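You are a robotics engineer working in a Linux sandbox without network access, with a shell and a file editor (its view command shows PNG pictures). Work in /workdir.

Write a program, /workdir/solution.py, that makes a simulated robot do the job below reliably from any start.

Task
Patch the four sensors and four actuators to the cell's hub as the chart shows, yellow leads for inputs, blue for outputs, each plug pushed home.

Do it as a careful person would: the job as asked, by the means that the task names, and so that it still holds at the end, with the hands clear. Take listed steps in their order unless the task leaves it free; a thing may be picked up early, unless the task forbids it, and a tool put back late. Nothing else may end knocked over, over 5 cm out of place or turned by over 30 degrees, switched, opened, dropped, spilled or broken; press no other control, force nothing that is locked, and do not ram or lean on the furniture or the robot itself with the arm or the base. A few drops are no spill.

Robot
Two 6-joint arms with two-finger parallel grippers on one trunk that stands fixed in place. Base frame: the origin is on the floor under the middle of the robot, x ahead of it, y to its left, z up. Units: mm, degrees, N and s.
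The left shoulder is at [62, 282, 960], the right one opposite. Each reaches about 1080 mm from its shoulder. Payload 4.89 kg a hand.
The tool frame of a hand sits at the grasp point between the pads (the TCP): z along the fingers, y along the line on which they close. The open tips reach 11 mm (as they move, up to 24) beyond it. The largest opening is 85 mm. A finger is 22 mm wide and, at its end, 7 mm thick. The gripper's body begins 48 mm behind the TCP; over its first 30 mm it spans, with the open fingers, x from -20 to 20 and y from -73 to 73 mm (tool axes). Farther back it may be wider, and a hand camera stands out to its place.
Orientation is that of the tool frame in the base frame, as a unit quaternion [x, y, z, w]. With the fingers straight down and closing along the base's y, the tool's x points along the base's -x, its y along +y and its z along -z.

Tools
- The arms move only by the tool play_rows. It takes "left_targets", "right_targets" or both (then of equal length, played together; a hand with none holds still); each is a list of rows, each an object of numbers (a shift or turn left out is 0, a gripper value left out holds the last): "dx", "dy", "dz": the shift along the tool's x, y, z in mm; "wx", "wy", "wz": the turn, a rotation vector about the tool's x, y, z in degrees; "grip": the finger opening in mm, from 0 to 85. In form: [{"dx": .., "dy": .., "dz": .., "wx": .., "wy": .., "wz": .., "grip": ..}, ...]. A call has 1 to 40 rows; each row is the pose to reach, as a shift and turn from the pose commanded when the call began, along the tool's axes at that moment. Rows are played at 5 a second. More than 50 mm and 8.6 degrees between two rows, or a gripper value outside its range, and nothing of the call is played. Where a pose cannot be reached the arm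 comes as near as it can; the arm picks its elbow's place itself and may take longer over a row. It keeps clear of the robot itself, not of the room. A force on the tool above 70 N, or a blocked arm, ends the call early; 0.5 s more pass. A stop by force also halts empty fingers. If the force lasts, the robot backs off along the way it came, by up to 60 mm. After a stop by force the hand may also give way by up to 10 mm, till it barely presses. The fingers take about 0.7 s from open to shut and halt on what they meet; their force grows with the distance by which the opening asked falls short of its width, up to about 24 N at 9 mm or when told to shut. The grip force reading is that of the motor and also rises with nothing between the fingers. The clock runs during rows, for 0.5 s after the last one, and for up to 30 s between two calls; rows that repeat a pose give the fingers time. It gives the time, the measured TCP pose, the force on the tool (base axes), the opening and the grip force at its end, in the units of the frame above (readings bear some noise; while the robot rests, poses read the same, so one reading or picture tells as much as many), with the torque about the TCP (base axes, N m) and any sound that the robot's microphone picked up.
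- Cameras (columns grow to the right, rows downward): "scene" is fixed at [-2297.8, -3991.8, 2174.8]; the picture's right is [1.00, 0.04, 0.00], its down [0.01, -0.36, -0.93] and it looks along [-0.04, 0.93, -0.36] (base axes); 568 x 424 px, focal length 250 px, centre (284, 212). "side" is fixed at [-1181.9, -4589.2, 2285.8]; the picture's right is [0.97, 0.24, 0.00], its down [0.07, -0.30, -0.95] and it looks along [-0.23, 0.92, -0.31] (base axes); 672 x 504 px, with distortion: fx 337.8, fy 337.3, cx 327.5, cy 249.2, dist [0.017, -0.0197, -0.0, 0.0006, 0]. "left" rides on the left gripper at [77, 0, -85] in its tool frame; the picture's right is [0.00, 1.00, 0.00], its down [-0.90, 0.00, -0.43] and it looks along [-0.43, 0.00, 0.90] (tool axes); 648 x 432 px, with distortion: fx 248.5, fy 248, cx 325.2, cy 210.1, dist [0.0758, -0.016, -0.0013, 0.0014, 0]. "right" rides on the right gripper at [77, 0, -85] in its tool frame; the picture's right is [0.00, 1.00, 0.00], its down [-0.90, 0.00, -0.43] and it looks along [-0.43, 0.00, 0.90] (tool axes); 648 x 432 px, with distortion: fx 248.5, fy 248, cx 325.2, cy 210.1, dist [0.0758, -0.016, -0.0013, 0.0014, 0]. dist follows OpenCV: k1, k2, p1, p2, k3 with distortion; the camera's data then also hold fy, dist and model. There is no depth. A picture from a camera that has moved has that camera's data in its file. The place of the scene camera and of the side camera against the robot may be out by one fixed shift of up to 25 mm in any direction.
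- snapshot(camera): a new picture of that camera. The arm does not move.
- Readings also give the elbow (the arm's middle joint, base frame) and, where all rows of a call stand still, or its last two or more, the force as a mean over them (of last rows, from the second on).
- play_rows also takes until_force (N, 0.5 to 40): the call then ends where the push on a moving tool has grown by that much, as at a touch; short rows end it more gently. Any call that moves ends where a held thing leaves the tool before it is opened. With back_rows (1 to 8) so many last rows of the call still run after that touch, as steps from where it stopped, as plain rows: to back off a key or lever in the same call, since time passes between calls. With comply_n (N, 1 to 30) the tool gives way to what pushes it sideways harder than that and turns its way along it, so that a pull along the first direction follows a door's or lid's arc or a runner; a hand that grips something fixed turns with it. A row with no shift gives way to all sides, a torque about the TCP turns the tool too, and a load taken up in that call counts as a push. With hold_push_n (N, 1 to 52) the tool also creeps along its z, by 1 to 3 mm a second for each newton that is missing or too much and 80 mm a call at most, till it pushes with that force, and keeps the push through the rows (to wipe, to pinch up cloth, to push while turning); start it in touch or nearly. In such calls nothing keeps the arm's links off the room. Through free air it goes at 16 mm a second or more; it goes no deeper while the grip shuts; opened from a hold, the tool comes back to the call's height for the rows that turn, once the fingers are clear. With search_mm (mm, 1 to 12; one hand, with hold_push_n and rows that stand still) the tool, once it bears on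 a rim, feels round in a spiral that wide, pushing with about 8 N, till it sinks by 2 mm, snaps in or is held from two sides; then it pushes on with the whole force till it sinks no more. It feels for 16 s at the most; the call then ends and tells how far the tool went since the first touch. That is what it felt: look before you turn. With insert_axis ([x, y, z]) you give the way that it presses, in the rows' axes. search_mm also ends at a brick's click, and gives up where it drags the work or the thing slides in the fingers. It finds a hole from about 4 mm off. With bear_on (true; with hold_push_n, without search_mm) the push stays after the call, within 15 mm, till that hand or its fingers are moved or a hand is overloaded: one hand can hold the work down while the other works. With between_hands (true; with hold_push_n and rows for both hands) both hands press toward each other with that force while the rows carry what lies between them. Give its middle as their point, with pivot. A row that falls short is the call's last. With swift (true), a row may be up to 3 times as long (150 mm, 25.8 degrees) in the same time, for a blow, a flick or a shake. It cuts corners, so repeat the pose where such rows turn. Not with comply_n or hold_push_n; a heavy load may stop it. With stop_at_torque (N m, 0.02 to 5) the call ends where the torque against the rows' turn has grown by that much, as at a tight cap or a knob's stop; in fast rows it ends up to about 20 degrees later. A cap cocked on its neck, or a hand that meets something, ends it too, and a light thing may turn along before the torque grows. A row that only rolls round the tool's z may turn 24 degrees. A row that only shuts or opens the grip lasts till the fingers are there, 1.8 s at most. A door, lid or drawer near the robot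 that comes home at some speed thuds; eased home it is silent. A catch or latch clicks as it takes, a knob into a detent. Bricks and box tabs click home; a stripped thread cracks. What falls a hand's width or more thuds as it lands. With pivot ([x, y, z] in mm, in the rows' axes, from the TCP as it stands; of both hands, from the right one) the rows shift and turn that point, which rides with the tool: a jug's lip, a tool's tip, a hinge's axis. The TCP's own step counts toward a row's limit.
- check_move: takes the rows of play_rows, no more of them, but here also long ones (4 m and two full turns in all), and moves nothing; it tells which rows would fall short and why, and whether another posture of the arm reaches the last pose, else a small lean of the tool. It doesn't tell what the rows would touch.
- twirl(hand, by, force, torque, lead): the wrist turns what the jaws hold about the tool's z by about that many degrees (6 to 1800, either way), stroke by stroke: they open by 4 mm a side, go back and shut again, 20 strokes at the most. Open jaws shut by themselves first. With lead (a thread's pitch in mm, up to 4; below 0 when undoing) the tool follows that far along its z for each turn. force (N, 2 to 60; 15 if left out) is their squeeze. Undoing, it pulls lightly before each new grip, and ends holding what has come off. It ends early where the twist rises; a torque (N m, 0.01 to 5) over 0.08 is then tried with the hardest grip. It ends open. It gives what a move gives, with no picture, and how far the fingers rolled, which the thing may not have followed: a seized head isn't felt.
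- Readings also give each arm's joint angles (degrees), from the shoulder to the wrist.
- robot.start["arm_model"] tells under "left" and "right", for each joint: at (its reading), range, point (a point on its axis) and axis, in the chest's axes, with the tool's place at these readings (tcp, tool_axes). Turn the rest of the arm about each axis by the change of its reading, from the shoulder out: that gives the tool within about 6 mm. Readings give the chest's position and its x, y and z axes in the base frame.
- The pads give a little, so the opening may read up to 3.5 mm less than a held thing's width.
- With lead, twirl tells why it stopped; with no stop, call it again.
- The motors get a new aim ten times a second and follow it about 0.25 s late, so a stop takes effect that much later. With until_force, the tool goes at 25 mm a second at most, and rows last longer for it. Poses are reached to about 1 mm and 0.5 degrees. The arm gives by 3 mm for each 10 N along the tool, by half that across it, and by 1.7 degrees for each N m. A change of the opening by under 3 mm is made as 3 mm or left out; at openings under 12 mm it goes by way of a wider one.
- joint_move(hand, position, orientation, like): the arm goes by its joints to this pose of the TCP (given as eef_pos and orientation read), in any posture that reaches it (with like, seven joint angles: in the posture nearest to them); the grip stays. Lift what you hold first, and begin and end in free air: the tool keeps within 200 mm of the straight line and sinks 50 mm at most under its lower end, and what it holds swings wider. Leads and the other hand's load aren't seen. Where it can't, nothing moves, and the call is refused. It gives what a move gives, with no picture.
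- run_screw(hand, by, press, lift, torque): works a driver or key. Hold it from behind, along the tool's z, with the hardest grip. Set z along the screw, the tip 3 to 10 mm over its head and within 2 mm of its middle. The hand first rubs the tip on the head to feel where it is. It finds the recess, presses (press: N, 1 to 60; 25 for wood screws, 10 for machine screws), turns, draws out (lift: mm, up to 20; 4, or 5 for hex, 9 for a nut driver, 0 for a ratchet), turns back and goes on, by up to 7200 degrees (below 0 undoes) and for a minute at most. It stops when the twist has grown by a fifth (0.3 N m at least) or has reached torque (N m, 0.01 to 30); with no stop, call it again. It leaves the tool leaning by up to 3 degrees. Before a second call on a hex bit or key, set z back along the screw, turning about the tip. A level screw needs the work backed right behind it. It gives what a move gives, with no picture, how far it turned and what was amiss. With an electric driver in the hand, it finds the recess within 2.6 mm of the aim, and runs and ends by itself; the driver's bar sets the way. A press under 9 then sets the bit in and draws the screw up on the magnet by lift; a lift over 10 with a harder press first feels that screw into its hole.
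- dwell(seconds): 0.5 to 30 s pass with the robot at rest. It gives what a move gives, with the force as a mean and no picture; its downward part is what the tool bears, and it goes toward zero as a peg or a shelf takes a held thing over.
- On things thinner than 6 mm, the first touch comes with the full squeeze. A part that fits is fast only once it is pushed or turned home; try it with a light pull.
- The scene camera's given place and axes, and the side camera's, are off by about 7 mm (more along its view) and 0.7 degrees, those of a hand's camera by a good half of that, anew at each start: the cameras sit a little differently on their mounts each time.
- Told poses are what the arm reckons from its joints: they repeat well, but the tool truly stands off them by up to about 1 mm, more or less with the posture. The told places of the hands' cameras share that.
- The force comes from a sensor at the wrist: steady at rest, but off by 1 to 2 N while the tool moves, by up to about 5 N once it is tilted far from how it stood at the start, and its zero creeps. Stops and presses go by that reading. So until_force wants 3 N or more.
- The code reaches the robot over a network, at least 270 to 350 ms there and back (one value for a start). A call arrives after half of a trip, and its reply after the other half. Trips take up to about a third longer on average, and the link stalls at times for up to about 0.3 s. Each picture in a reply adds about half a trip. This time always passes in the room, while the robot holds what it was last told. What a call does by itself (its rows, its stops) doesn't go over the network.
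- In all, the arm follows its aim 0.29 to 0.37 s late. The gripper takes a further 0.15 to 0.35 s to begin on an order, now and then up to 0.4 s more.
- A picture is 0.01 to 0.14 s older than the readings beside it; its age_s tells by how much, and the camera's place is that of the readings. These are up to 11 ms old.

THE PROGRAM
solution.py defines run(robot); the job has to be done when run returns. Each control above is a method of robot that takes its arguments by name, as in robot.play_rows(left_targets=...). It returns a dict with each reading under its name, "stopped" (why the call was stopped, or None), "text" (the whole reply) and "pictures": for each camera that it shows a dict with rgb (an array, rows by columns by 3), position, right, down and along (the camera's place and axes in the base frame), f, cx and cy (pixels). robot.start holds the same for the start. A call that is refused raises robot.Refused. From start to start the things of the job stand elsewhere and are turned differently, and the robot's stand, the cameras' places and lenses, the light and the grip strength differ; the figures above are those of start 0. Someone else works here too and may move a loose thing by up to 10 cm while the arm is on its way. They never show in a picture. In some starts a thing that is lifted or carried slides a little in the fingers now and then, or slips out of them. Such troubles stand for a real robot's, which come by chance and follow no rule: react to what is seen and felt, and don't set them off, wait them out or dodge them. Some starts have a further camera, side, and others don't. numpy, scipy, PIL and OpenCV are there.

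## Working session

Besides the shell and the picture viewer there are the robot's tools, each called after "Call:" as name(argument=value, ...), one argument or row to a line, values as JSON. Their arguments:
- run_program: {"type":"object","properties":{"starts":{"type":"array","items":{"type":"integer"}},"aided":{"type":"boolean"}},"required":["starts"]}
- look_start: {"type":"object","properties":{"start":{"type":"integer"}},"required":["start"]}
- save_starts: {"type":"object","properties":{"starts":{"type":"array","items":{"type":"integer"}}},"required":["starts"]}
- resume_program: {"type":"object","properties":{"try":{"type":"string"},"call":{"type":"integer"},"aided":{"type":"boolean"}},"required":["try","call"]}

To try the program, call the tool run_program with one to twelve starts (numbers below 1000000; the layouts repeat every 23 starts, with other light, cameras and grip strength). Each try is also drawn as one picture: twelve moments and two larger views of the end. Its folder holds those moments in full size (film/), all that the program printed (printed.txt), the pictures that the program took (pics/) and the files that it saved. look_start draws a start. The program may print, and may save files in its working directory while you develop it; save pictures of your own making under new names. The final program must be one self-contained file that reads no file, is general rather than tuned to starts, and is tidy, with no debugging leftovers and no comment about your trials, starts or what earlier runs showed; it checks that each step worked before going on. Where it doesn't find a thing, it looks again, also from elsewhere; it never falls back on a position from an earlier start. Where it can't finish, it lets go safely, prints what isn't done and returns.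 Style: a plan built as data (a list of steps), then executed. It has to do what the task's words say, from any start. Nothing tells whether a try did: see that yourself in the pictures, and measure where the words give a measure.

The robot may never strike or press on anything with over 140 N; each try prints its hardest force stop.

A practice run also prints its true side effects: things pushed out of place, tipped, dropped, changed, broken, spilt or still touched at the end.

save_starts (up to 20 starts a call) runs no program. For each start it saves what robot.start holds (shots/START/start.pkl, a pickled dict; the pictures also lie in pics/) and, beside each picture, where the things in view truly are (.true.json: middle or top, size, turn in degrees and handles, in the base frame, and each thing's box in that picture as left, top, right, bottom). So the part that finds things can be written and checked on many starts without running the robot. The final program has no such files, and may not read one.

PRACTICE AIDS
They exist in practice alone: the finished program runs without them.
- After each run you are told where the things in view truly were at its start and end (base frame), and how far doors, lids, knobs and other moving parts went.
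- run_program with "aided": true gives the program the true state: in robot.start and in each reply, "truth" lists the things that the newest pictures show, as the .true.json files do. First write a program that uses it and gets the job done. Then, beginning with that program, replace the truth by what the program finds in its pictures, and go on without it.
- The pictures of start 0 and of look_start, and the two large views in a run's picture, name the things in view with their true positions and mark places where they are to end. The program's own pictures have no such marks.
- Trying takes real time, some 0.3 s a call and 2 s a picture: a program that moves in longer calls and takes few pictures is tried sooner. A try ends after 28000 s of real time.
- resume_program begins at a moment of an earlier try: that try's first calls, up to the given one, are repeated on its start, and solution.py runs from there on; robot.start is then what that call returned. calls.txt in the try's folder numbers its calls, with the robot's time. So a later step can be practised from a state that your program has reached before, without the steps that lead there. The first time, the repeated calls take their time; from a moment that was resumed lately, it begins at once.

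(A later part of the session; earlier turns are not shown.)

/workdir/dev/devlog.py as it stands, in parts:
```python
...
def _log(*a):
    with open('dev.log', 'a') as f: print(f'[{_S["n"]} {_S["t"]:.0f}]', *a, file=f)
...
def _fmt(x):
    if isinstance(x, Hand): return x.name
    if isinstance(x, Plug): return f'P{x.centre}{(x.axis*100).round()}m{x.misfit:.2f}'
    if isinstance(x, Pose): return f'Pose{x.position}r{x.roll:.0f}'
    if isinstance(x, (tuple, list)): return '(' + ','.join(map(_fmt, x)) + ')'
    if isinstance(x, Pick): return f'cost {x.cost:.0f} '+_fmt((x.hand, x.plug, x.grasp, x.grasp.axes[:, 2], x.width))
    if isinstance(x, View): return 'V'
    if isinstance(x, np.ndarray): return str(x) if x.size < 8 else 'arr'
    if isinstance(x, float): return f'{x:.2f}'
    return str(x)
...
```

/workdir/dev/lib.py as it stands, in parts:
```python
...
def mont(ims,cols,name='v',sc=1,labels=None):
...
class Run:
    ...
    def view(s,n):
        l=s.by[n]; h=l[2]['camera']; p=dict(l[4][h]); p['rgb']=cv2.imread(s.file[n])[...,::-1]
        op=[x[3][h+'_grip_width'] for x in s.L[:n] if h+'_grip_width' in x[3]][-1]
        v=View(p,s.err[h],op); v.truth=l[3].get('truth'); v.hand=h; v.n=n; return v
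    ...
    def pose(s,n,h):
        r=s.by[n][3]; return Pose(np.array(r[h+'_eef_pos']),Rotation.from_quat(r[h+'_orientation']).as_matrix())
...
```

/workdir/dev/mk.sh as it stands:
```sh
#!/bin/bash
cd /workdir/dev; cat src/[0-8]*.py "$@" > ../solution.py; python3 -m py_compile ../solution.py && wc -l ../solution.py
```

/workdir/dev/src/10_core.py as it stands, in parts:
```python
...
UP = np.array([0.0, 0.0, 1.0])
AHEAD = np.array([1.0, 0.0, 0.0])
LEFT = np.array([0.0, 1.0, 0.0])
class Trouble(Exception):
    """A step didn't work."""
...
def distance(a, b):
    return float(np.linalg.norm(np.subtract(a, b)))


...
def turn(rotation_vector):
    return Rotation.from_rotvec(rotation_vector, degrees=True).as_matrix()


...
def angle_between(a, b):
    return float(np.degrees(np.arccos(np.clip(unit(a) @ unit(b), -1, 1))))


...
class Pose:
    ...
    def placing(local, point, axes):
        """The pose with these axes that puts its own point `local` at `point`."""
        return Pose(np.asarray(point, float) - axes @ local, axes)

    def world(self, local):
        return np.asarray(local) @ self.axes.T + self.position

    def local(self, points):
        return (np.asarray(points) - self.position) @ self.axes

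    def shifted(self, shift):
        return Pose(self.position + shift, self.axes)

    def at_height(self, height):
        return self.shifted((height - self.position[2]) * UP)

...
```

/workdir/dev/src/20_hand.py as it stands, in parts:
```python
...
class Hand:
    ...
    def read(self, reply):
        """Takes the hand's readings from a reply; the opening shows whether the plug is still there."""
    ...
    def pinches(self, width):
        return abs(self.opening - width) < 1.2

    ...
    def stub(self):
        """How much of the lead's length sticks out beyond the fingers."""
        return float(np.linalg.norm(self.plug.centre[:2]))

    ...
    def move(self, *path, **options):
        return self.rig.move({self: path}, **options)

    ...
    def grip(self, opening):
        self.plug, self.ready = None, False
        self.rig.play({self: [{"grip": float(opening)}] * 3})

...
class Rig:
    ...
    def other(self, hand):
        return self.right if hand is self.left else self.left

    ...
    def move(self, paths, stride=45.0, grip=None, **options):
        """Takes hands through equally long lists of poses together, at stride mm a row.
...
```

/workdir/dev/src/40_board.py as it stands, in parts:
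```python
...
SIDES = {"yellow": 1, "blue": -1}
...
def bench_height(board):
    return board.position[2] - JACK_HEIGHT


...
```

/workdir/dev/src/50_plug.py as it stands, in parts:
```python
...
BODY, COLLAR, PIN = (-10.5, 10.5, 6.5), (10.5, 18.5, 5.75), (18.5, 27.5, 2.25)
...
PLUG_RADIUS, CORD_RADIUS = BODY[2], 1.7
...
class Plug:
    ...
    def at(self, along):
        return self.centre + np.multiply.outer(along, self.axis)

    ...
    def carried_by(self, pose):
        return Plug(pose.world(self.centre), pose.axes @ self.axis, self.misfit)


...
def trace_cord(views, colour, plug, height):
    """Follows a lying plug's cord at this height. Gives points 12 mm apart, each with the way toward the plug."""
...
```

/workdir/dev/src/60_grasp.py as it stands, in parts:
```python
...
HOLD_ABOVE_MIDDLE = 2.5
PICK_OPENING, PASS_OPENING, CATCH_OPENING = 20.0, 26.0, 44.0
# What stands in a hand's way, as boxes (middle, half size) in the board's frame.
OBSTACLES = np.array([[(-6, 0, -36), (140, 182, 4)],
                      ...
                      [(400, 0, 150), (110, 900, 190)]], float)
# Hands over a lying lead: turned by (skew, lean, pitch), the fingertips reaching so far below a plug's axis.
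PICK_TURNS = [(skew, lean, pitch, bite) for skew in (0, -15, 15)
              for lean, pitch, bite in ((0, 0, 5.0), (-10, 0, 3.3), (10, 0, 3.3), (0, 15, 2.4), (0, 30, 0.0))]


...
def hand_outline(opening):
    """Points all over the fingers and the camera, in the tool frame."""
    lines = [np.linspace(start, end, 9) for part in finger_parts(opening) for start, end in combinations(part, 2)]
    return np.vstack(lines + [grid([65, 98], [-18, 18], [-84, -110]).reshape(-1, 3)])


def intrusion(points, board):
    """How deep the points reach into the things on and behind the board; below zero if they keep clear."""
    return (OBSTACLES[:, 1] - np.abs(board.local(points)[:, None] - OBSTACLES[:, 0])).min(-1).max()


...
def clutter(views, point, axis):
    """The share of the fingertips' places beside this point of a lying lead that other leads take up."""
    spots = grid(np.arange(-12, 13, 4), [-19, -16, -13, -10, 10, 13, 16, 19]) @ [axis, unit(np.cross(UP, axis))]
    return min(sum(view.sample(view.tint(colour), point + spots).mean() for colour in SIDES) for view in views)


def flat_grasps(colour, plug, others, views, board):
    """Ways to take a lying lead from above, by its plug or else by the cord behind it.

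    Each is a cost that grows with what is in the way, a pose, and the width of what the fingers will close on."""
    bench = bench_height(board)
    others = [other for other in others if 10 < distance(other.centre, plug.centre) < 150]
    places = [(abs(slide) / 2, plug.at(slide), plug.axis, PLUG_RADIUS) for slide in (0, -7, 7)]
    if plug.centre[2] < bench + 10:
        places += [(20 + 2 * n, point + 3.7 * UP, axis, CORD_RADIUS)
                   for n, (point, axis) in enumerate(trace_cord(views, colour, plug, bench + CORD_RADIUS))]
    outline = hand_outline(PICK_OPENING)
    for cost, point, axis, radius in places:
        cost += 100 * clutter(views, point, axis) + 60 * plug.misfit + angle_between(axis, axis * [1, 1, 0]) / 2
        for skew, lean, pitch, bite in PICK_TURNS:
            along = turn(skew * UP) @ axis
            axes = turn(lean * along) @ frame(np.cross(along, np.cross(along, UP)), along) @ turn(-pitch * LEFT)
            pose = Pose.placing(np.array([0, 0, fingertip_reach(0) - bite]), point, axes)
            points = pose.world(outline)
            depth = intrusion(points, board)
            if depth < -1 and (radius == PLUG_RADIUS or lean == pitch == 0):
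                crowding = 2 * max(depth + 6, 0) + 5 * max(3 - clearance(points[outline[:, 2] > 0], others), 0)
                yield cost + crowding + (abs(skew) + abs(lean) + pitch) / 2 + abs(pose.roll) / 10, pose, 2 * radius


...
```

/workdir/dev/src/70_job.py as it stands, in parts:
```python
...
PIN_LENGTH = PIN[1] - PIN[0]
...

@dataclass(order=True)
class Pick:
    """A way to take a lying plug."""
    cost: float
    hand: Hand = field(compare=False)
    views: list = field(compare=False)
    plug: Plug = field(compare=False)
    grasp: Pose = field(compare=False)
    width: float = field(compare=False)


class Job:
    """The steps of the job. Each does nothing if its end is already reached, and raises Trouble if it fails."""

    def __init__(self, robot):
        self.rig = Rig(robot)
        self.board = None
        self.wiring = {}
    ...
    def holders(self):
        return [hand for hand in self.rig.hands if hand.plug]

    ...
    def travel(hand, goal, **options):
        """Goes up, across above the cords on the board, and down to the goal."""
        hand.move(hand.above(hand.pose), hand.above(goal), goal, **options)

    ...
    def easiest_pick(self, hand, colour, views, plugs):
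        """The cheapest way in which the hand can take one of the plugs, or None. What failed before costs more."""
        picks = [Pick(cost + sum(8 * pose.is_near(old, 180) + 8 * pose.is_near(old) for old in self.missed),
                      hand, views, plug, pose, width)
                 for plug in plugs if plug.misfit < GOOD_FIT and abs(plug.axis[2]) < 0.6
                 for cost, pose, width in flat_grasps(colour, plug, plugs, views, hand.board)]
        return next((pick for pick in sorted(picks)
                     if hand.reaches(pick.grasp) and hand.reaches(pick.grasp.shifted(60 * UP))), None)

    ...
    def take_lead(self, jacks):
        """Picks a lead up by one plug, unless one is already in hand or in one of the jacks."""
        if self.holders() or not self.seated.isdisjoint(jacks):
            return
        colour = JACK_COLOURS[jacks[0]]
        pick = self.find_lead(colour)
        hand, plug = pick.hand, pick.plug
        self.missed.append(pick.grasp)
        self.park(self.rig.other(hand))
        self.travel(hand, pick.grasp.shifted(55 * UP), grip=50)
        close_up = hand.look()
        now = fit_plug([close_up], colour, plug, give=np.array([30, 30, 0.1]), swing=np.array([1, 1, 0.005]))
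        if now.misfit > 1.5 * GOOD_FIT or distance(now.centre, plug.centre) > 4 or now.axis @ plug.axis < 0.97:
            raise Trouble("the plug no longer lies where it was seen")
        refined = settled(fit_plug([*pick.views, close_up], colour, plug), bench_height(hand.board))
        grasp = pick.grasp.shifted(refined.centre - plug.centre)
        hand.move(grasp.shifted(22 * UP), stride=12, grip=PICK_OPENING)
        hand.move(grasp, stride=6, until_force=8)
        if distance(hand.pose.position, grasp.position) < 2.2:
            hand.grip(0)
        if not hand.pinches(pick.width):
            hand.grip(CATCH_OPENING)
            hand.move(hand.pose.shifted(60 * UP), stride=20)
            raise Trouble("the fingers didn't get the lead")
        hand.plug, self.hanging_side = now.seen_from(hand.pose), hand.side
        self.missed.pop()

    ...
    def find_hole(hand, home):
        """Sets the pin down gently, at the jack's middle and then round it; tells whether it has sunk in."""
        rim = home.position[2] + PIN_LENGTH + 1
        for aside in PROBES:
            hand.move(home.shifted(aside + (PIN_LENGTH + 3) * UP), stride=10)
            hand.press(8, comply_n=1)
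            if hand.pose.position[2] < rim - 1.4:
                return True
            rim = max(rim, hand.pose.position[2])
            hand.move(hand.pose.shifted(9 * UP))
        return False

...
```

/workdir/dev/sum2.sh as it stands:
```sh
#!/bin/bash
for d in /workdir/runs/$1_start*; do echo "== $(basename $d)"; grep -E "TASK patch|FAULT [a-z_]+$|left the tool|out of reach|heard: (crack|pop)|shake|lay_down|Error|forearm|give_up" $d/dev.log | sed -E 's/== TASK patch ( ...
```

```bash
cd /workdir/dev; cat sv.py; sed -n 1,60p lib.py; grep -nE "\[(52[0-3]|58[0-9]|59[01]) " ../runs/023_start126/dev.log | cut -c1-300; grep -nE "\-> find_lead" ../runs/023_start126/dev.log | cut -c1-200
```

```text
from lib import *
# sv.py run cols scale rot n...
R=Run(sys.argv[1]); ns=[]
for a in sys.argv[5:]:
    if '-' in a: lo,hi=map(int,a.split('-')); ns+=[n for n in R.file if lo<=n<=hi]
    else: ns.append(int(a))
k=-1 if sys.argv[4]=='1' else 1
mont([R.view(n).rgb[::k,::k] for n in ns],int(sys.argv[2]),sc=float(sys.argv[3]),labels=[f'{n} {R.by[n][2]["camera"]}' for n in ns])
import glob,pickle,sys,time,os
for _f in sorted(glob.glob('/workdir/dev/src/[0-8]*.py')): exec(compile(open(_f).read(),_f,'exec'),globals())
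np.set_printoptions(precision=2,suppress=True,linewidth=160)
def load8(n):
    log=pickle.load(open(f'/workdir/runs/008_start{n}/log.pkl','rb'))
    cache=f'/workdir/dev/cal8_{n}.pkl'
    if os.path.exists(cache): b,err=pickle.load(open(cache,'rb')); b=Pose(*b)
    else:
        err={}; b=None
        for h in ('left','right'):
            vs=[View(log[f'cal_{h}{i}'][1],np.zeros(6),log[f'cal_{h}{i}'][2]) for i in range(5)]
            if b is None: b=find_board(vs[0])
            b,err[h],ok=calibrate(vs,b)
        pickle.dump(((b.position,b.axes),err),open(cache,'wb'))
    V={k:View(v[1],err[v[0]],v[2]) for k,v in log.items()}
    for k,v in log.items(): V[k].truth=v[3]; V[k].hand=v[0]
    return V,b
def mont(ims,cols,name='v',sc=1,labels=None):
    out=[]
    for i,im in enumerate(ims):
        if im.dtype!=np.uint8: im=np.clip(im*255,0,255).astype(np.uint8)
        if im.ndim==2: im=np.dstack([im]*3)
        im=np.ascontiguousarray(im[...,::-1])
        if sc!=1: im=cv2.resize(im,None,fx=sc,fy=sc,interpolation=cv2.INTER_CUBIC if sc>1 else cv2.INTER_AREA)
        if labels: cv2.putText(im,str(labels[i]),(3,14),0,.5,(0,0,255),1)
        out.append(im)
    h=max(i.shape[0] for i in out); w=max(i.shape[1] for i in out)
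    out=[np.pad(i,((0,h-i.shape[0]),(0,w-i.shape[1]),(0,0))) for i in out]
    while len(out)%cols: out.append(out[0]*0)
    cv2.imwrite('/workdir/view/'+name+'.png',np.vstack([np.hstack(out[i:i+cols]) for i in range(0,len(out),cols)]))
def draw(v,ps,col=(255,0,0),im=None,sc=1):
    im=(cv2.resize(v.rgb,None,fx=sc,fy=sc,interpolation=cv2.INTER_CUBIC) if im is None else im)
    for p in ps:
        w=unit(np.cross(p.axis,p.centre-v.camera.position))
        pts=np.array([p.at(-10.5)+6.5*w,p.at(10.5)+6.5*w,p.at(27.5),p.at(10.5)-6.5*w,p.at(-10.5)-6.5*w])
        cv2.polylines(im,[(((v.pixels(pts)+.5)*sc-.5)*16).astype(np.int32)],True,col,1,cv2.LINE_AA,4)
    return im
def crop(v,im,p,r=45,sc=1):
    x,y=(v.pixels(p)*sc).astype(int); r=r*sc
    x=np.clip(x,0,im.shape[1]); y=np.clip(y,0,im.shape[0])
    return np.pad(im,((r,r),(r,r),(0,0)))[y:y+2*r,x:x+2*r]
class Run:
    def __init__(s,name):
        s.dir=f'/workdir/runs/{name}'
        s.L,s.err,b=pickle.load(open(s.dir+'/log.pkl','rb')); s.boards={k:v and Pose(*v) for k,v in b.items()}
        pics=sorted((f for f in glob.glob(s.dir+'/pics/*.png') if not os.path.basename(f).startswith('000')),key=lambda f:int(os.path.basename(f).split('_')[0]))
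        s.snaps=[l for l in s.L if l[1]=='snapshot']; s.file={l[0]:f for l,f in zip(s.snaps,pics)}; s.by={l[0]:l for l in s.L}
    def view(s,n):
        l=s.by[n]; h=l[2]['camera']; p=dict(l[4][h]); p['rgb']=cv2.imread(s.file[n])[...,::-1]
        op=[x[3][h+'_grip_width'] for x in s.L[:n] if h+'_grip_width' in x[3]][-1]
        v=View(p,s.err[h],op); v.truth=l[3].get('truth'); v.hand=h; v.n=n; return v
    def views(s,a,b): return [s.view(n) for n in s.file if a<=n<=b]
    def pose(s,n,h):
        r=s.by[n][3]; return Pose(np.array(r[h+'_eef_pos']),Rotation.from_quat(r[h+'_orientation']).as_matrix())
    def near(s,n,p,r=60): return [(t['name'],t['centre'],t.get('tilt')) for t in s.by[n][3].get('truth') or [] if 'plug' in t['name'] and distance(t['centre'],p)<r]
282:[521 999]    find_plugs (P[742.9 261.3 751. ][-100.    0.    3.]m0.10)
283:[521 999]   -> find_lead cost 26 (left,P[742.9 261.3 751. ][-100.    0.    3.]m0.10,Pose[730.9 261.4 772.2]r-0,[ 0.2 -0.  -1. ],13.00)
284:[523 1003] == TASK patch PROXIMITY to IN 4 False patch PROXIMITY to IN 4: the plug no longer lies where it was seen
285:[523 1003] find_lead (yellow)
302:[581 1100]    find_plugs (P[743.2 258.4 747.7][-99.   1.  12.]m0.10,P[1044.7  276.5  746.3][99. 12. -5.]m0.13,P[793.9 164.2 789.6][  9.  60. -80.]m0.24,P[904.1  82.3 791.1][-14.  42. -90.]m0.26,P[920.2 164.3 801.2][ 30. -91.  28.]m0.29,P[851.1  98.5 805.8][  1.  41. -91.]m0.30,P[802.7  85.5 793.
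303:[585 1107]    find_plugs (P[742.7 260.6 750.1][-100.    1.    3.]m0.10)
304:[585 1107]   -> find_lead cost 43 (left,P[742.7 260.6 750.1][-100.    1.    3.]m0.10,Pose[730.8 260.8 771.4]r-1,[ 0.2 -0.  -1. ],13.00)
305:[589 1116]     play_rows ['until_force'] stopped in row 4 (left hand): the force on the tool changed by as much as was asked; the commanded pose now lies on the row's line, as far along as the tool got  ('left', [731.0, 258.7, 780.8], [0.4, -0.5, 1.5], 20.4)
306:[591 1120] == TASK patch PROXIMITY to IN 4 False patch PROXIMITY to IN 4: the fingers didn't get the lead
307:[591 1120] find_lead (yellow)
8:[33 59]   -> find_lead cost 7 (left,P[673.6 363.4 746.1][-100.    8.   -0.]m0.10,Pose[673.6 363.4 765.1]r-5,[ 0.  0. -1.],13.00)
46:[88 172]   -> find_lead cost 5 (right,P[ 635.2 -236.3  745.2][-100.   -1.   -0.]m0.09,Pose[ 635.2 -236.3  764.2]r1,[ 0.  0. -1.],13.00)
84:[143 284]   -> find_lead cost 6 (left,P[692.8 476.5 746.1][-99.  10.   0.]m0.10,Pose[692.8 476.5 765.1]r-6,[ 0.  0. -1.],13.00)
122:[198 398]   -> find_lead cost 6 (right,P[ 657.3 -170.9  745.2][-100.    4.   -0.]m0.09,Pose[ 657.3 -170.9  764.2]r-2,[ 0.  0. -1.],13.00)
160:[253 509]   -> find_lead cost 8 (left,P[730.1 308.7 746.1][-97.  23.   0.]m0.11,Pose[730.1 308.7 765.1]r-13,[ 0.  0. -1.],13.00)
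198:[308 623]   -> find_lead cost 6 (right,P[ 684.2 -314.1  745.2][-100.    4.    0.]m0.10,Pose[ 684.2 -314.1  764.2]r-2,[ 0.  0. -1.],13.00)
283:[521 999]   -> find_lead cost 26 (left,P[742.9 261.3 751. ][-100.    0.    3.]m0.10,Pose[730.9 261.4 772.2]r-0,[ 0.2 -0.  -1. ],13.00)
304:[585 1107]   -> find_lead cost 43 (left,P[742.7 260.6 750.1][-100.    1.    3.]m0.10,Pose[730.8 260.8 771.4]r-1,[ 0.2 -0.  -1. ],13.00)
401:[895 1617]   -> find_lead cost 7 (right,P[ 727.9 -208.3  745.2][-98.  20.   0.]m0.10,Pose[ 727.9 -208.3  764.2]r-12,[ 0.  0. -1.],13.00)
```

```bash
cd /workdir/dev; python3 - <<'E'
from lib import *
R=Run('023_start126')
print([n for n in R.file if 355<n<385 or 585<n<592 or 250<n<256])
ns=[252,361,363,367,371,375,379,587]
ns=[n for n in ns if n in R.file]
mont([R.view(n).rgb[::-1,::-1] for n in ns][:6],2,labels=ns)
E
```

```text
[251, 253, 255, 361, 363, 365, 367, 369, 371, 373, 375, 377, 379, 381, 383, 587]
```

View /workdir/view/v.png

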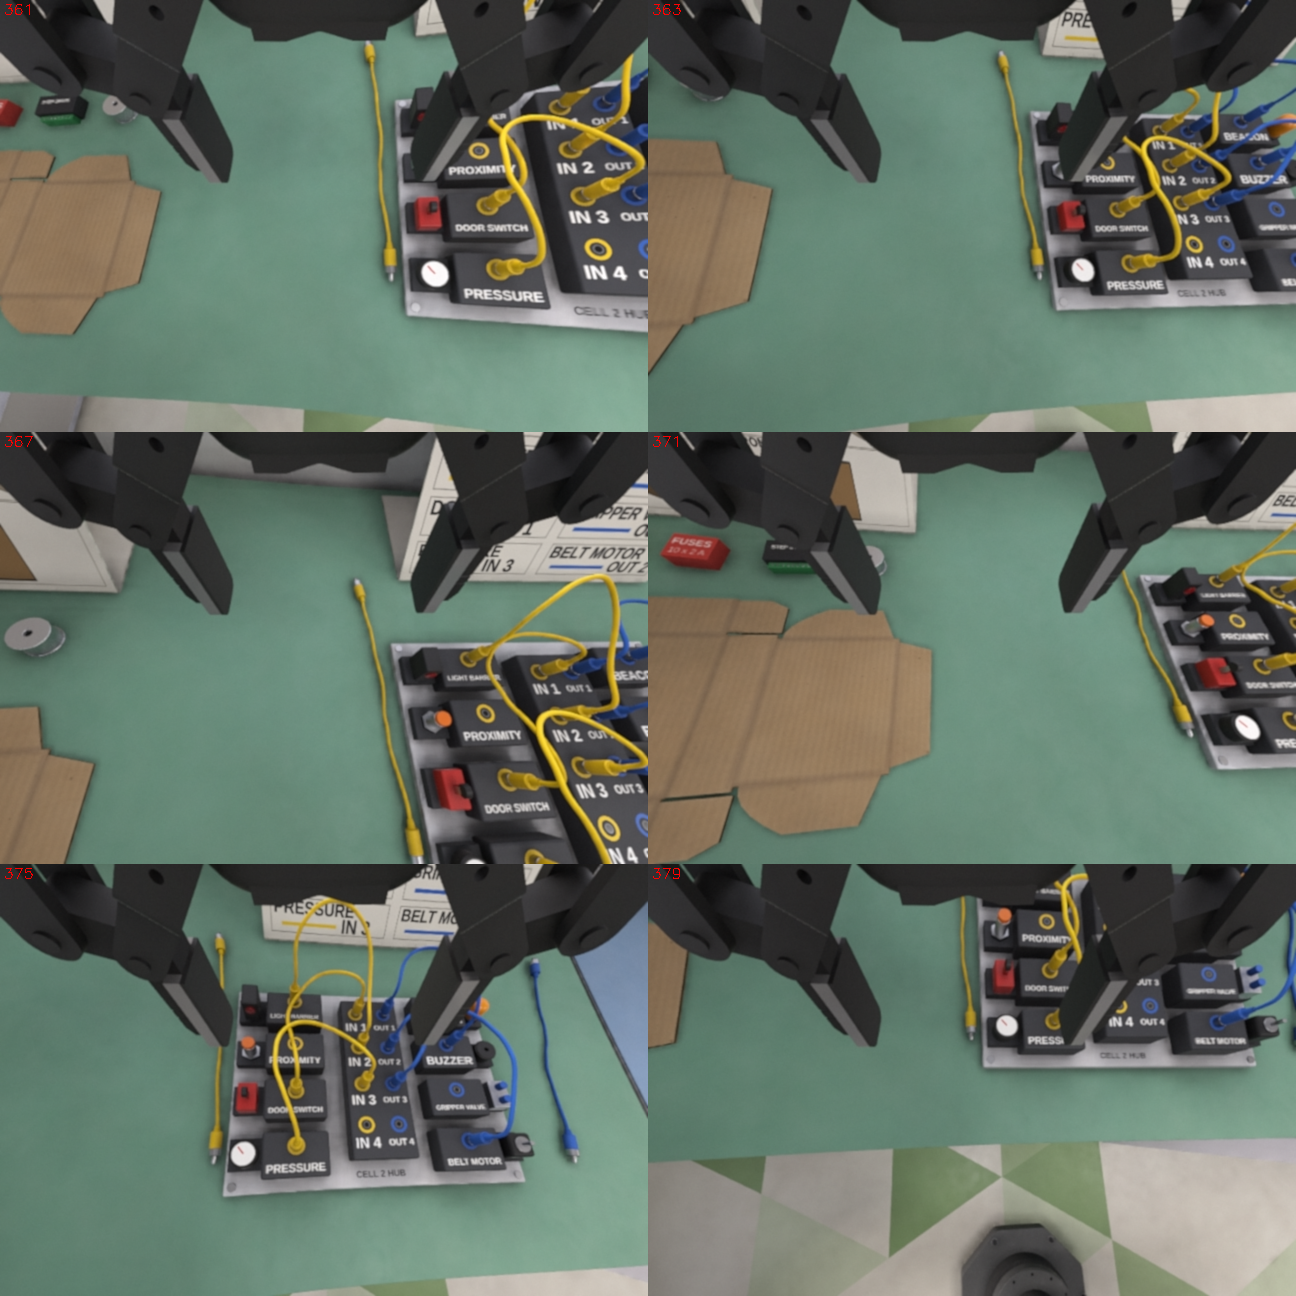

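```bash
cd /workdir/dev; cat force.py; awk -F'[][ ]' '$2>=180 && $2<=208' ../runs/023_start124/dev.log | grep -E "PRESS|ready|body_end|push_home" | cut -c1-150; python3 - <<'E'
import re,glob,numpy as np,collections
C=collections.Counter()
for f in sorted(glob.glob('/workdir/runs/023_*/dev.log')):
    seq=[]
    for l in open(f):
        m=re.search(r'PRESS (\w+) ([\d.]+) (rock)? ?(True|False) \[(.*?)\]',l)
        if m: seq.append(m[2]+(m[3] or '')+m[4][0])
        if '-> push_home' in l: C[' '.join(seq)]+=1; seq=[]
print(C)
E
./sum2.sh 023 | grep -vE "True|no loose"; grep -c find_plugs ../runs/023_start127/dev.log
```

```text
_fg = flat_grasps
_MODE = ['c32', 'c92', 'p15', 'p30', 'c56', 'c80', 'c92', 'p30']
def flat_grasps(colour, plug, others, views, board):
    mode = _MODE[min(7, len(_S['job'].seated) // 2)]
    for cost, pose, width in _fg(colour, plug, others, views, board):
        if mode[0] == 'c': ok = width < 5 and abs(distance(pose.position[:2], plug.centre[:2]) - int(mode[1:])) < 7
        else: ok = width > 5 and abs(np.degrees(np.arcsin(-pose.axes[:, 2] @ plug.axis)) - int(mode[1:])) < 4
        yield (cost - 15 if ok else cost + 60), pose, width
[180 346]    PRESS right 8  False [-0.  -0.3  6.2] [ 0.4 -0.6  0.3]
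[181 349]    PRESS right 24.0  True [-0.6 -0.3 -1.1] [ 0.  -2.4  0.5]
[182 352]    PRESS right 1  False [ 0.3 -0.4 -0.8] [ 0.2 -0.8  0.4]
[182 352]   -> push_home True
[187 362]    body_end 0.25
[187 362]    ready left True 12.9 []
[187 362] push_home (left,Pose[917.3 123.9 810.3]r-65)
[189 367]    PRESS left 8  False [0.3 1.  7.8] [ 0.1 -0.4 -0. ]
[190 370]    PRESS left 24.0  False [-0.3  2.   7.6] [ 0.5 -1.9 -0.1]
[191 374]    PRESS left 24.0 rock False [-0.4  1.8  7.6] [ 0.4 -1.6 -0.2]
[192 377]    PRESS left 1  False [-1.1  1.4  7.7] [ 0.5 -0.8 -0.3]
[192 377]   -> push_home False
[194 379]    body_end -0.25
[194 379]    ready left True 12.9 []
[194 379] push_home (left,Pose[917.3 123.9 810.1]r-65)
[196 384]    PRESS left 8  False [-0.5  0.7  7.9] [-0.2 -1.   0.2]
[197 387]    PRESS left 24.0  False [-0.7  1.8  7.6] [-0.3 -2.3  0.3]
[198 391]    PRESS left 24.0 rock False [-0.7  1.9  7.6] [-0.3 -2.5  0.2]
[199 394]    PRESS left 1  False [-1.3  0.8  8. ] [ 0.1 -1.1 -0.1]
[199 394]   -> push_home False
[201 395]    body_end -0.50
[201 395]    ready left True 12.9 []
[201 395] push_home (left,Pose[917.3 123.9 809.6]r-65)
[203 400]    PRESS left 8  False [0.7 1.3 8.5] [ 0.1 -0.5 -0.1]
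[204 404]    PRESS left 24.0  False [-0.1  2.2  8.2] [-0.3 -2.   0.5]
[205 407]    PRESS left 24.0 rock False [0.  2.1 8.2] [-0.3 -1.9  0.3]
[206 410]    PRESS left 1  False [-0.9  1.2  8.5] [-0.4  0.2  0.2]
[206 410]   -> push_home False
Counter({'8F 24.0T 1F': 187, '8F 24.0F 24.0rockF 1F': 5, '8F 8F 8F 8F 8F 24.0T 1F': 2, '8F 8F 8F 8F 24.0T 1F': 1, '8F 8F 8F 8F 8F 8F 8F 24.0T 1F': 1})
== 023_start124
[206 410] FAIL the plug didn't go home in LIGHT BARRIER
[212 424] play_rows [] None heard: pop ('right', [843.0, 29.3, 833.6], [0.8, -1.3, 0.2], 12.9)
== 023_start125
== 023_start126
 x3
[523 1003] FAIL the plug no longer lies where it was seen
[591 1120] FAIL the fingers didn't get the lead
 x6
[890 1608] give_up ((IN 4,PROXIMITY))
== 023_start127
== 023_start128
== 023_start129
== 023_start130
== 023_start131
== 023_start132
== 023_start133
== 023_start134
== 023_start156
27
```

```bash
cd /workdir/dev; cat > b13.py <<'E'
import re,glob,sys,numpy as np,collections
A=collections.defaultdict(list)
for b in sys.argv[1:]:
  for f in sorted(glob.glob(f'/workdir/runs/{b}_*/dev.log')):
    seq=[]
    for l in open(f):
        m=re.search(r'push_home \((\w+),Pose\[(.*?)\]r(-?\d+)',l)
        if m: head=(m[1],m[3]); seq=[]
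        m=re.search(r'PRESS (\w+) ([\d.]+) (rock)? ?(True|False) \[(.*?)\]',l)
        if m: seq.append((m[2][:2]+(m[3] or ' ')[0]+m[4][0],np.array(m[5].split(),float)))
        if '-> push_home' in l:
            if len(seq)>3: print(f[-16:-8],*head,' '.join(f'{k}({v[0]:.1f},{v[1]:.1f},{v[2]:.1f})' for k,v in seq if k[:2]!='1 '))
            else: A[(head[0],abs(int(head[1]))>30)].append(np.r_[seq[0][1],seq[2][1]])
for k,v in A.items(): print(k,len(v),np.mean(v,0).round(1),np.std(v,0).round(1),np.percentile(np.array(v)[:,2],[90,99]))
E
python3 b13.py 022 023
```

```text
start113 left -5 8 F(-0.2,-0.7,9.8) 8 F(1.7,0.9,9.3) 8 F(0.4,2.9,9.5) 8 F(-2.0,2.6,9.5) 8 F(-3.2,-0.7,6.0) 24 T(-3.4,-0.6,-0.2)
start116 left -65 8 F(-0.1,0.7,7.8) 24 F(-0.5,1.5,7.5) 24rF(-0.1,1.1,7.4)
start121 left -5 8 F(-1.2,-0.0,8.8) 8 F(3.5,0.8,9.8) 8 F(1.3,3.2,9.8) 8 F(-1.7,0.7,6.1) 24 T(-2.5,1.0,-0.3)
start124 left -65 8 F(0.3,1.0,7.8) 24 F(-0.3,2.0,7.6) 24rF(-0.4,1.8,7.6)
start124 left -65 8 F(-0.5,0.7,7.9) 24 F(-0.7,1.8,7.6) 24rF(-0.7,1.9,7.6)
start124 left -65 8 F(0.7,1.3,8.5) 24 F(-0.1,2.2,8.2) 24rF(0.0,2.1,8.2)
start124 left -65 8 F(-0.5,0.8,8.2) 24 F(-0.5,1.8,8.2) 24rF(-0.6,1.7,8.2)
start127 left -5 8 F(-0.3,-0.0,8.7) 8 F(2.6,0.7,8.9) 8 F(0.8,2.5,8.6) 8 F(-2.3,0.3,5.5) 24 T(-2.7,0.1,-0.9)
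start127 left -65 8 F(-0.5,0.7,8.5) 24 F(-1.0,1.7,8.4) 24rF(-1.0,1.6,8.4)
start127 left -65 8 F(0.6,0.2,10.4) 8 F(2.7,0.5,10.3) 8 F(1.7,2.5,10.4) 8 F(-0.4,2.5,10.6) 8 F(-3.2,-0.3,10.4) 8 F(-1.6,-2.6,10.3) 8 F(1.8,-2.8,7.8) 24 T(1.1,-1.7,0.9)
start128 left -5 8 F(-0.4,-0.4,9.8) 8 F(3.1,-0.2,9.8) 8 F(1.2,3.3,9.9) 8 F(-2.8,3.1,9.4) 8 F(-3.5,-0.2,6.2) 24 T(-4.1,0.2,-0.2)
start156 right 65 8 F(-0.7,-0.1,9.6) 8 F(2.3,-0.2,9.6) 8 F(1.5,1.4,9.5) 8 F(-1.9,1.7,9.5) 8 F(-2.4,-1.8,5.1) 24 T(-2.6,-2.5,-0.3)
('right', False) 96 [-0.3 -0.1  5.4  0.1 -0.  -0.7] [0.6 0.4 0.8 0.6 0.5 0.4] [6.45 6.93]
('left', True) 94 [ 0.1  0.2  5.4  0.3 -0.3 -0.9] [0.9 0.5 0.8 1.2 0.5 0.5] [6.4   6.842]
('left', False) 92 [-0.3  0.1  5.5  0.   0.1 -0.7] [0.6 0.5 0.8 0.7 0.5 0.5] [6.59  7.109]
('right', True) 95 [ 0.2 -0.1  5.2  0.2  0.3 -0.6] [0.9 0.5 0.9 1.1 0.5 0.5] [6.4   6.884]
```

```bash
cd /workdir/dev; python3 - <<'E'
def sub(p, a, b):
    s=open(p).read(); assert s.count(a)==1, (p,a,s.count(a)); open(p,'w').write(s.replace(a,b))
J='src/70_job.py'; G='src/60_grasp.py'; H='src/20_hand.py'
sub(J,'rim = home.position[2] + PIN_LENGTH + 1\n','rim = home.position[2] + PIN_LENGTH\n')
sub(G,'''PICK_OPENING, PASS_OPENING, CATCH_OPENING = 20.0, 26.0, 44.0
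''','''PASS_OPENING, CATCH_OPENING = 26.0, 44.0
''')
sub(G,'''# Hands over a lying lead: turned by (skew, lean, pitch), the fingertips reaching so far below a plug's axis.
PICK_TURNS = [(skew, lean, pitch, bite) for skew in (0, -15, 15)
              for lean, pitch, bite in ((0, 0, 5.0), (-10, 0, 3.3), (10, 0, 3.3), (0, 15, 2.4), (0, 30, 0.0))]
''','''

@dataclass
class Pinch:
    """A way to take a lying lead by a part of this width, with the fingers open so far at first.

    The hand may tilt by (lean, pitch), its fingertips then reaching so far beyond the level of a plug's axis."""
    width: float
    opening: float
    tilts: list


BY_BODY = Pinch(2 * PLUG_RADIUS, 20.0, [(0, 0, 5.0), (-10, 0, 3.3), (10, 0, 3.3), (0, 15, 2.4), (0, 30, 0.0)])
BY_CORD = Pinch(2 * CORD_RADIUS, 20.0, [(0, 0, 5.0)])
BY_PIN = Pinch(2 * PIN[2], 13.0, [(0, 0, 4.5), (-15, 0, 2.8), (15, 0, 2.8), (-22, 0, 1.7), (22, 0, 1.7),
                                  (-28, 0, 0.7), (28, 0, 0.7)])
''')
sub(G,'''    """Ways to take a lying lead from above, by its plug or else by the cord behind it.

    Each is a cost that grows with what is in the way, a pose, and the width of what the fingers will close on."""
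    bench = bench_height(board)
    others = [other for other in others if 10 < distance(other.centre, plug.centre) < 150]
    places = [(abs(slide) / 2, plug.at(slide), plug.axis, PLUG_RADIUS) for slide in (0, -7, 7)]
    if plug.centre[2] < bench + 10:
        places += [(20 + 2 * n, point + 3.7 * UP, axis, CORD_RADIUS)
                   for n, (point, axis) in enumerate(trace_cord(views, colour, plug, bench + CORD_RADIUS))]
    outline = hand_outline(PICK_OPENING)
    for cost, point, axis, radius in places:
        cost += 100 * clutter(views, point, axis) + 60 * plug.misfit + angle_between(axis, axis * [1, 1, 0]) / 2
        for skew, lean, pitch, bite in PICK_TURNS:
''','''    """Ways to take a lying lead from above: by its plug's body, or else by the pin or the cord.

    Each is a cost that grows with what is in the way, a pose and a pinch."""
    bench = bench_height(board)
    others = [other for other in others if 10 < distance(other.centre, plug.centre) < 150]
    places = [(abs(slide) / 2, plug.at(slide), plug.axis, BY_BODY) for slide in (0, -7, 7)]
    places += [(18, plug.at(PIN[0] + 13), plug.axis, BY_PIN)]
    if plug.centre[2] < bench + 10:
        places += [(20 + 2 * n, point + 3.7 * UP, axis, BY_CORD)
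                   for n, (point, axis) in enumerate(trace_cord(views, colour, plug, bench + CORD_RADIUS))]
    for cost, point, axis, pinch in places:
        cost += 100 * clutter(views, point, axis) + 60 * plug.misfit + angle_between(axis, axis * [1, 1, 0]) / 2
        outline = hand_outline(pinch.opening)
        for skew, (lean, pitch, bite) in product([0] if pinch is BY_PIN else [0, -15, 15], pinch.tilts):
''')
sub(G,'if depth < -1 and (radius == PLUG_RADIUS or lean == pitch == 0):','if depth < -1:')
sub(G,'abs(pose.roll) / 10, pose, 2 * radius','abs(pose.roll) / 10, pose, pinch')
sub(J,'    width: float = field(compare=False)','    pinch: Pinch = field(compare=False)')
sub(J,'hand, views, plug, pose, width)','hand, views, plug, pose, pinch)')
sub(J,'for cost, pose, width in flat_grasps','for cost, pose, pinch in flat_grasps')
sub(J,'self.travel(hand, pick.grasp.shifted(55 * UP), grip=50)','self.travel(hand, pick.grasp.shifted(-55 * pick.grasp.axes[:, 2]), grip=50)')
sub(J,'''        hand.move(grasp.shifted(22 * UP), stride=12, grip=PICK_OPENING)
''','''        if intrusion(grasp.world(hand_outline(pick.pinch.opening)), hand.board) > 0.5:
            raise Trouble("the plug lies nearer to the board than it seemed")
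        hand.grip(pick.pinch.opening)
        hand.move(grasp.shifted(22 * UP), stride=12)
''')
sub(J,'''        if not hand.pinches(pick.width):
            hand.grip(CATCH_OPENING)
''','''        if not hand.pinches(pick.pinch.width):
            hand.grip(pick.pinch.opening)
''')
sub(H,'''        """How much of the lead's length sticks out beyond the fingers."""
        return float(np.linalg.norm(self.plug.centre[:2]))''','''        """How far the plug sticks out beyond the fingers; below zero if it lies on the side of the hanging cord."""
        return float(np.copysign(np.linalg.norm(self.plug.centre[:2]), self.plug.centre[0]))''')
sub('devlog.py','x.grasp.axes[:, 2], x.width','x.grasp.axes[:, 2], x.pinch.width')
E
grep -n PICK_OPENING src/*.py; cat > b14.py <<'E'
from lib import *
R=Run('023_start126'); board=R.boards['left']; vs=[R.view(361),R.view(363)]
print(board.position)
for x in (-150,-110,-83,-40,20):
    row=[]
    for y in (189,192,195,198,202,206,212,220,230):
        p=Plug(board.world([x,y,-32.5]),-AHEAD,0.1)
        g=sorted(flat_grasps('blue',p,[],[R.view(371)],board),key=lambda g:g[0])
        row.append('   -   ' if not g else f'{g[0][0]:3.0f}{"P" if g[0][2] is BY_PIN else "B"}{np.degrees(np.arcsin(g[0][1].axes[1,2])):3.0f}')
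    print(x,*row,sep=' | ')
E
python3 b14.py
```

```text
[824.96  59.37 778.6 ]
-150 |  24P  0 |  24P  0 |  24P  0 |  24P  0 |  18B-10 |  13B-10 |   6B  0 |   6B  0 |   6B  0
-110 |  46P-28 |  44P-22 |  42P-28 |  39P-15 |  18B-10 |  13B-10 |  11B-10 |   6B  0 |   6B  0
-83 |    -    |  47P-28 |  42P-28 |  39P-15 |  33P-15 |  32P-15 |  31P  0 |  24P  0 |  11B-10
-40 |    -    |  62P-28 |  49P-28 |  46P-28 |  51P-22 |  67P-22 |  76P-15 |  24B-10 |  11B-10
20 |    -    |  70P-28 |  62P-28 |  53P-28 |  37P-22 |  35P-22 |  35P-15 |  30B-10 |  22B-10
```

```bash
cd /workdir/dev; cat > x2.py <<'E'
_fg = flat_grasps
_X = {'force': None, 'done': set(), 'rng': None}
def flat_grasps(colour, plug, others, views, board):
    for cost, pose, pinch in _fg(colour, plug, others, views, board):
        if _X['force'] == 'pin':
            ok = pinch is BY_PIN and abs(np.degrees(np.arcsin(-SIDES[colour] * pose.axes[1, 2])) - 28) < 4
            if ok: yield cost - 35 + (abs(board.local(plug.centre)[1]) - 200) / 4, pose, pinch
        elif _X['force'] is not None:
            if distance(plug.centre, _X['force']) < 30: yield cost, pose, pinch
        else: yield cost, pose, pinch
_tl = Job.take_lead
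def _take(self, jacks):
    if jacks not in _X['done']:
        _X['done'].add(jacks); _X['force'] = 'pin'
        _X['rng'] = rng = _X['rng'] or np.random.default_rng(int(self.rig.robot.start['left_eef_pos'][0] * 10))
        try: _tl(self, jacks)
        finally: _X['force'] = None
        hand = self.holders()[0]
        plug = hand.plug.carried_by(hand.pose)
        loc = np.array([rng.uniform(-110, -30), hand.side * rng.uniform(192, 204), -32.5])
        goal = hand.board.world(loc)
        spin = turn((180 - np.degrees(np.arctan2(plug.axis[1], plug.axis[0])) % 360) * UP)
        pose = Pose.placing(hand.plug.centre, goal, spin @ hand.pose.axes).at_height(hand.pose.position[2])
        _log('PLACE', loc)
        hand.move(hand.pose.shifted(8 * UP), pose.shifted(8 * UP + hand.side * 25 * LEFT), stride=12)
        hand.move(pose.shifted(1 * UP), stride=5, until_force=8)
        hand.grip(13); hand.move(hand.pose.shifted(-60 * hand.pose.axes[:, 2]), stride=12)
        _X['force'] = goal
    try: _tl(self, jacks)
    finally: _X['force'] = None
Job.take_lead = _take
E
./mk.sh devlog.py x2.py
```

```text
1585 ../solution.py
```

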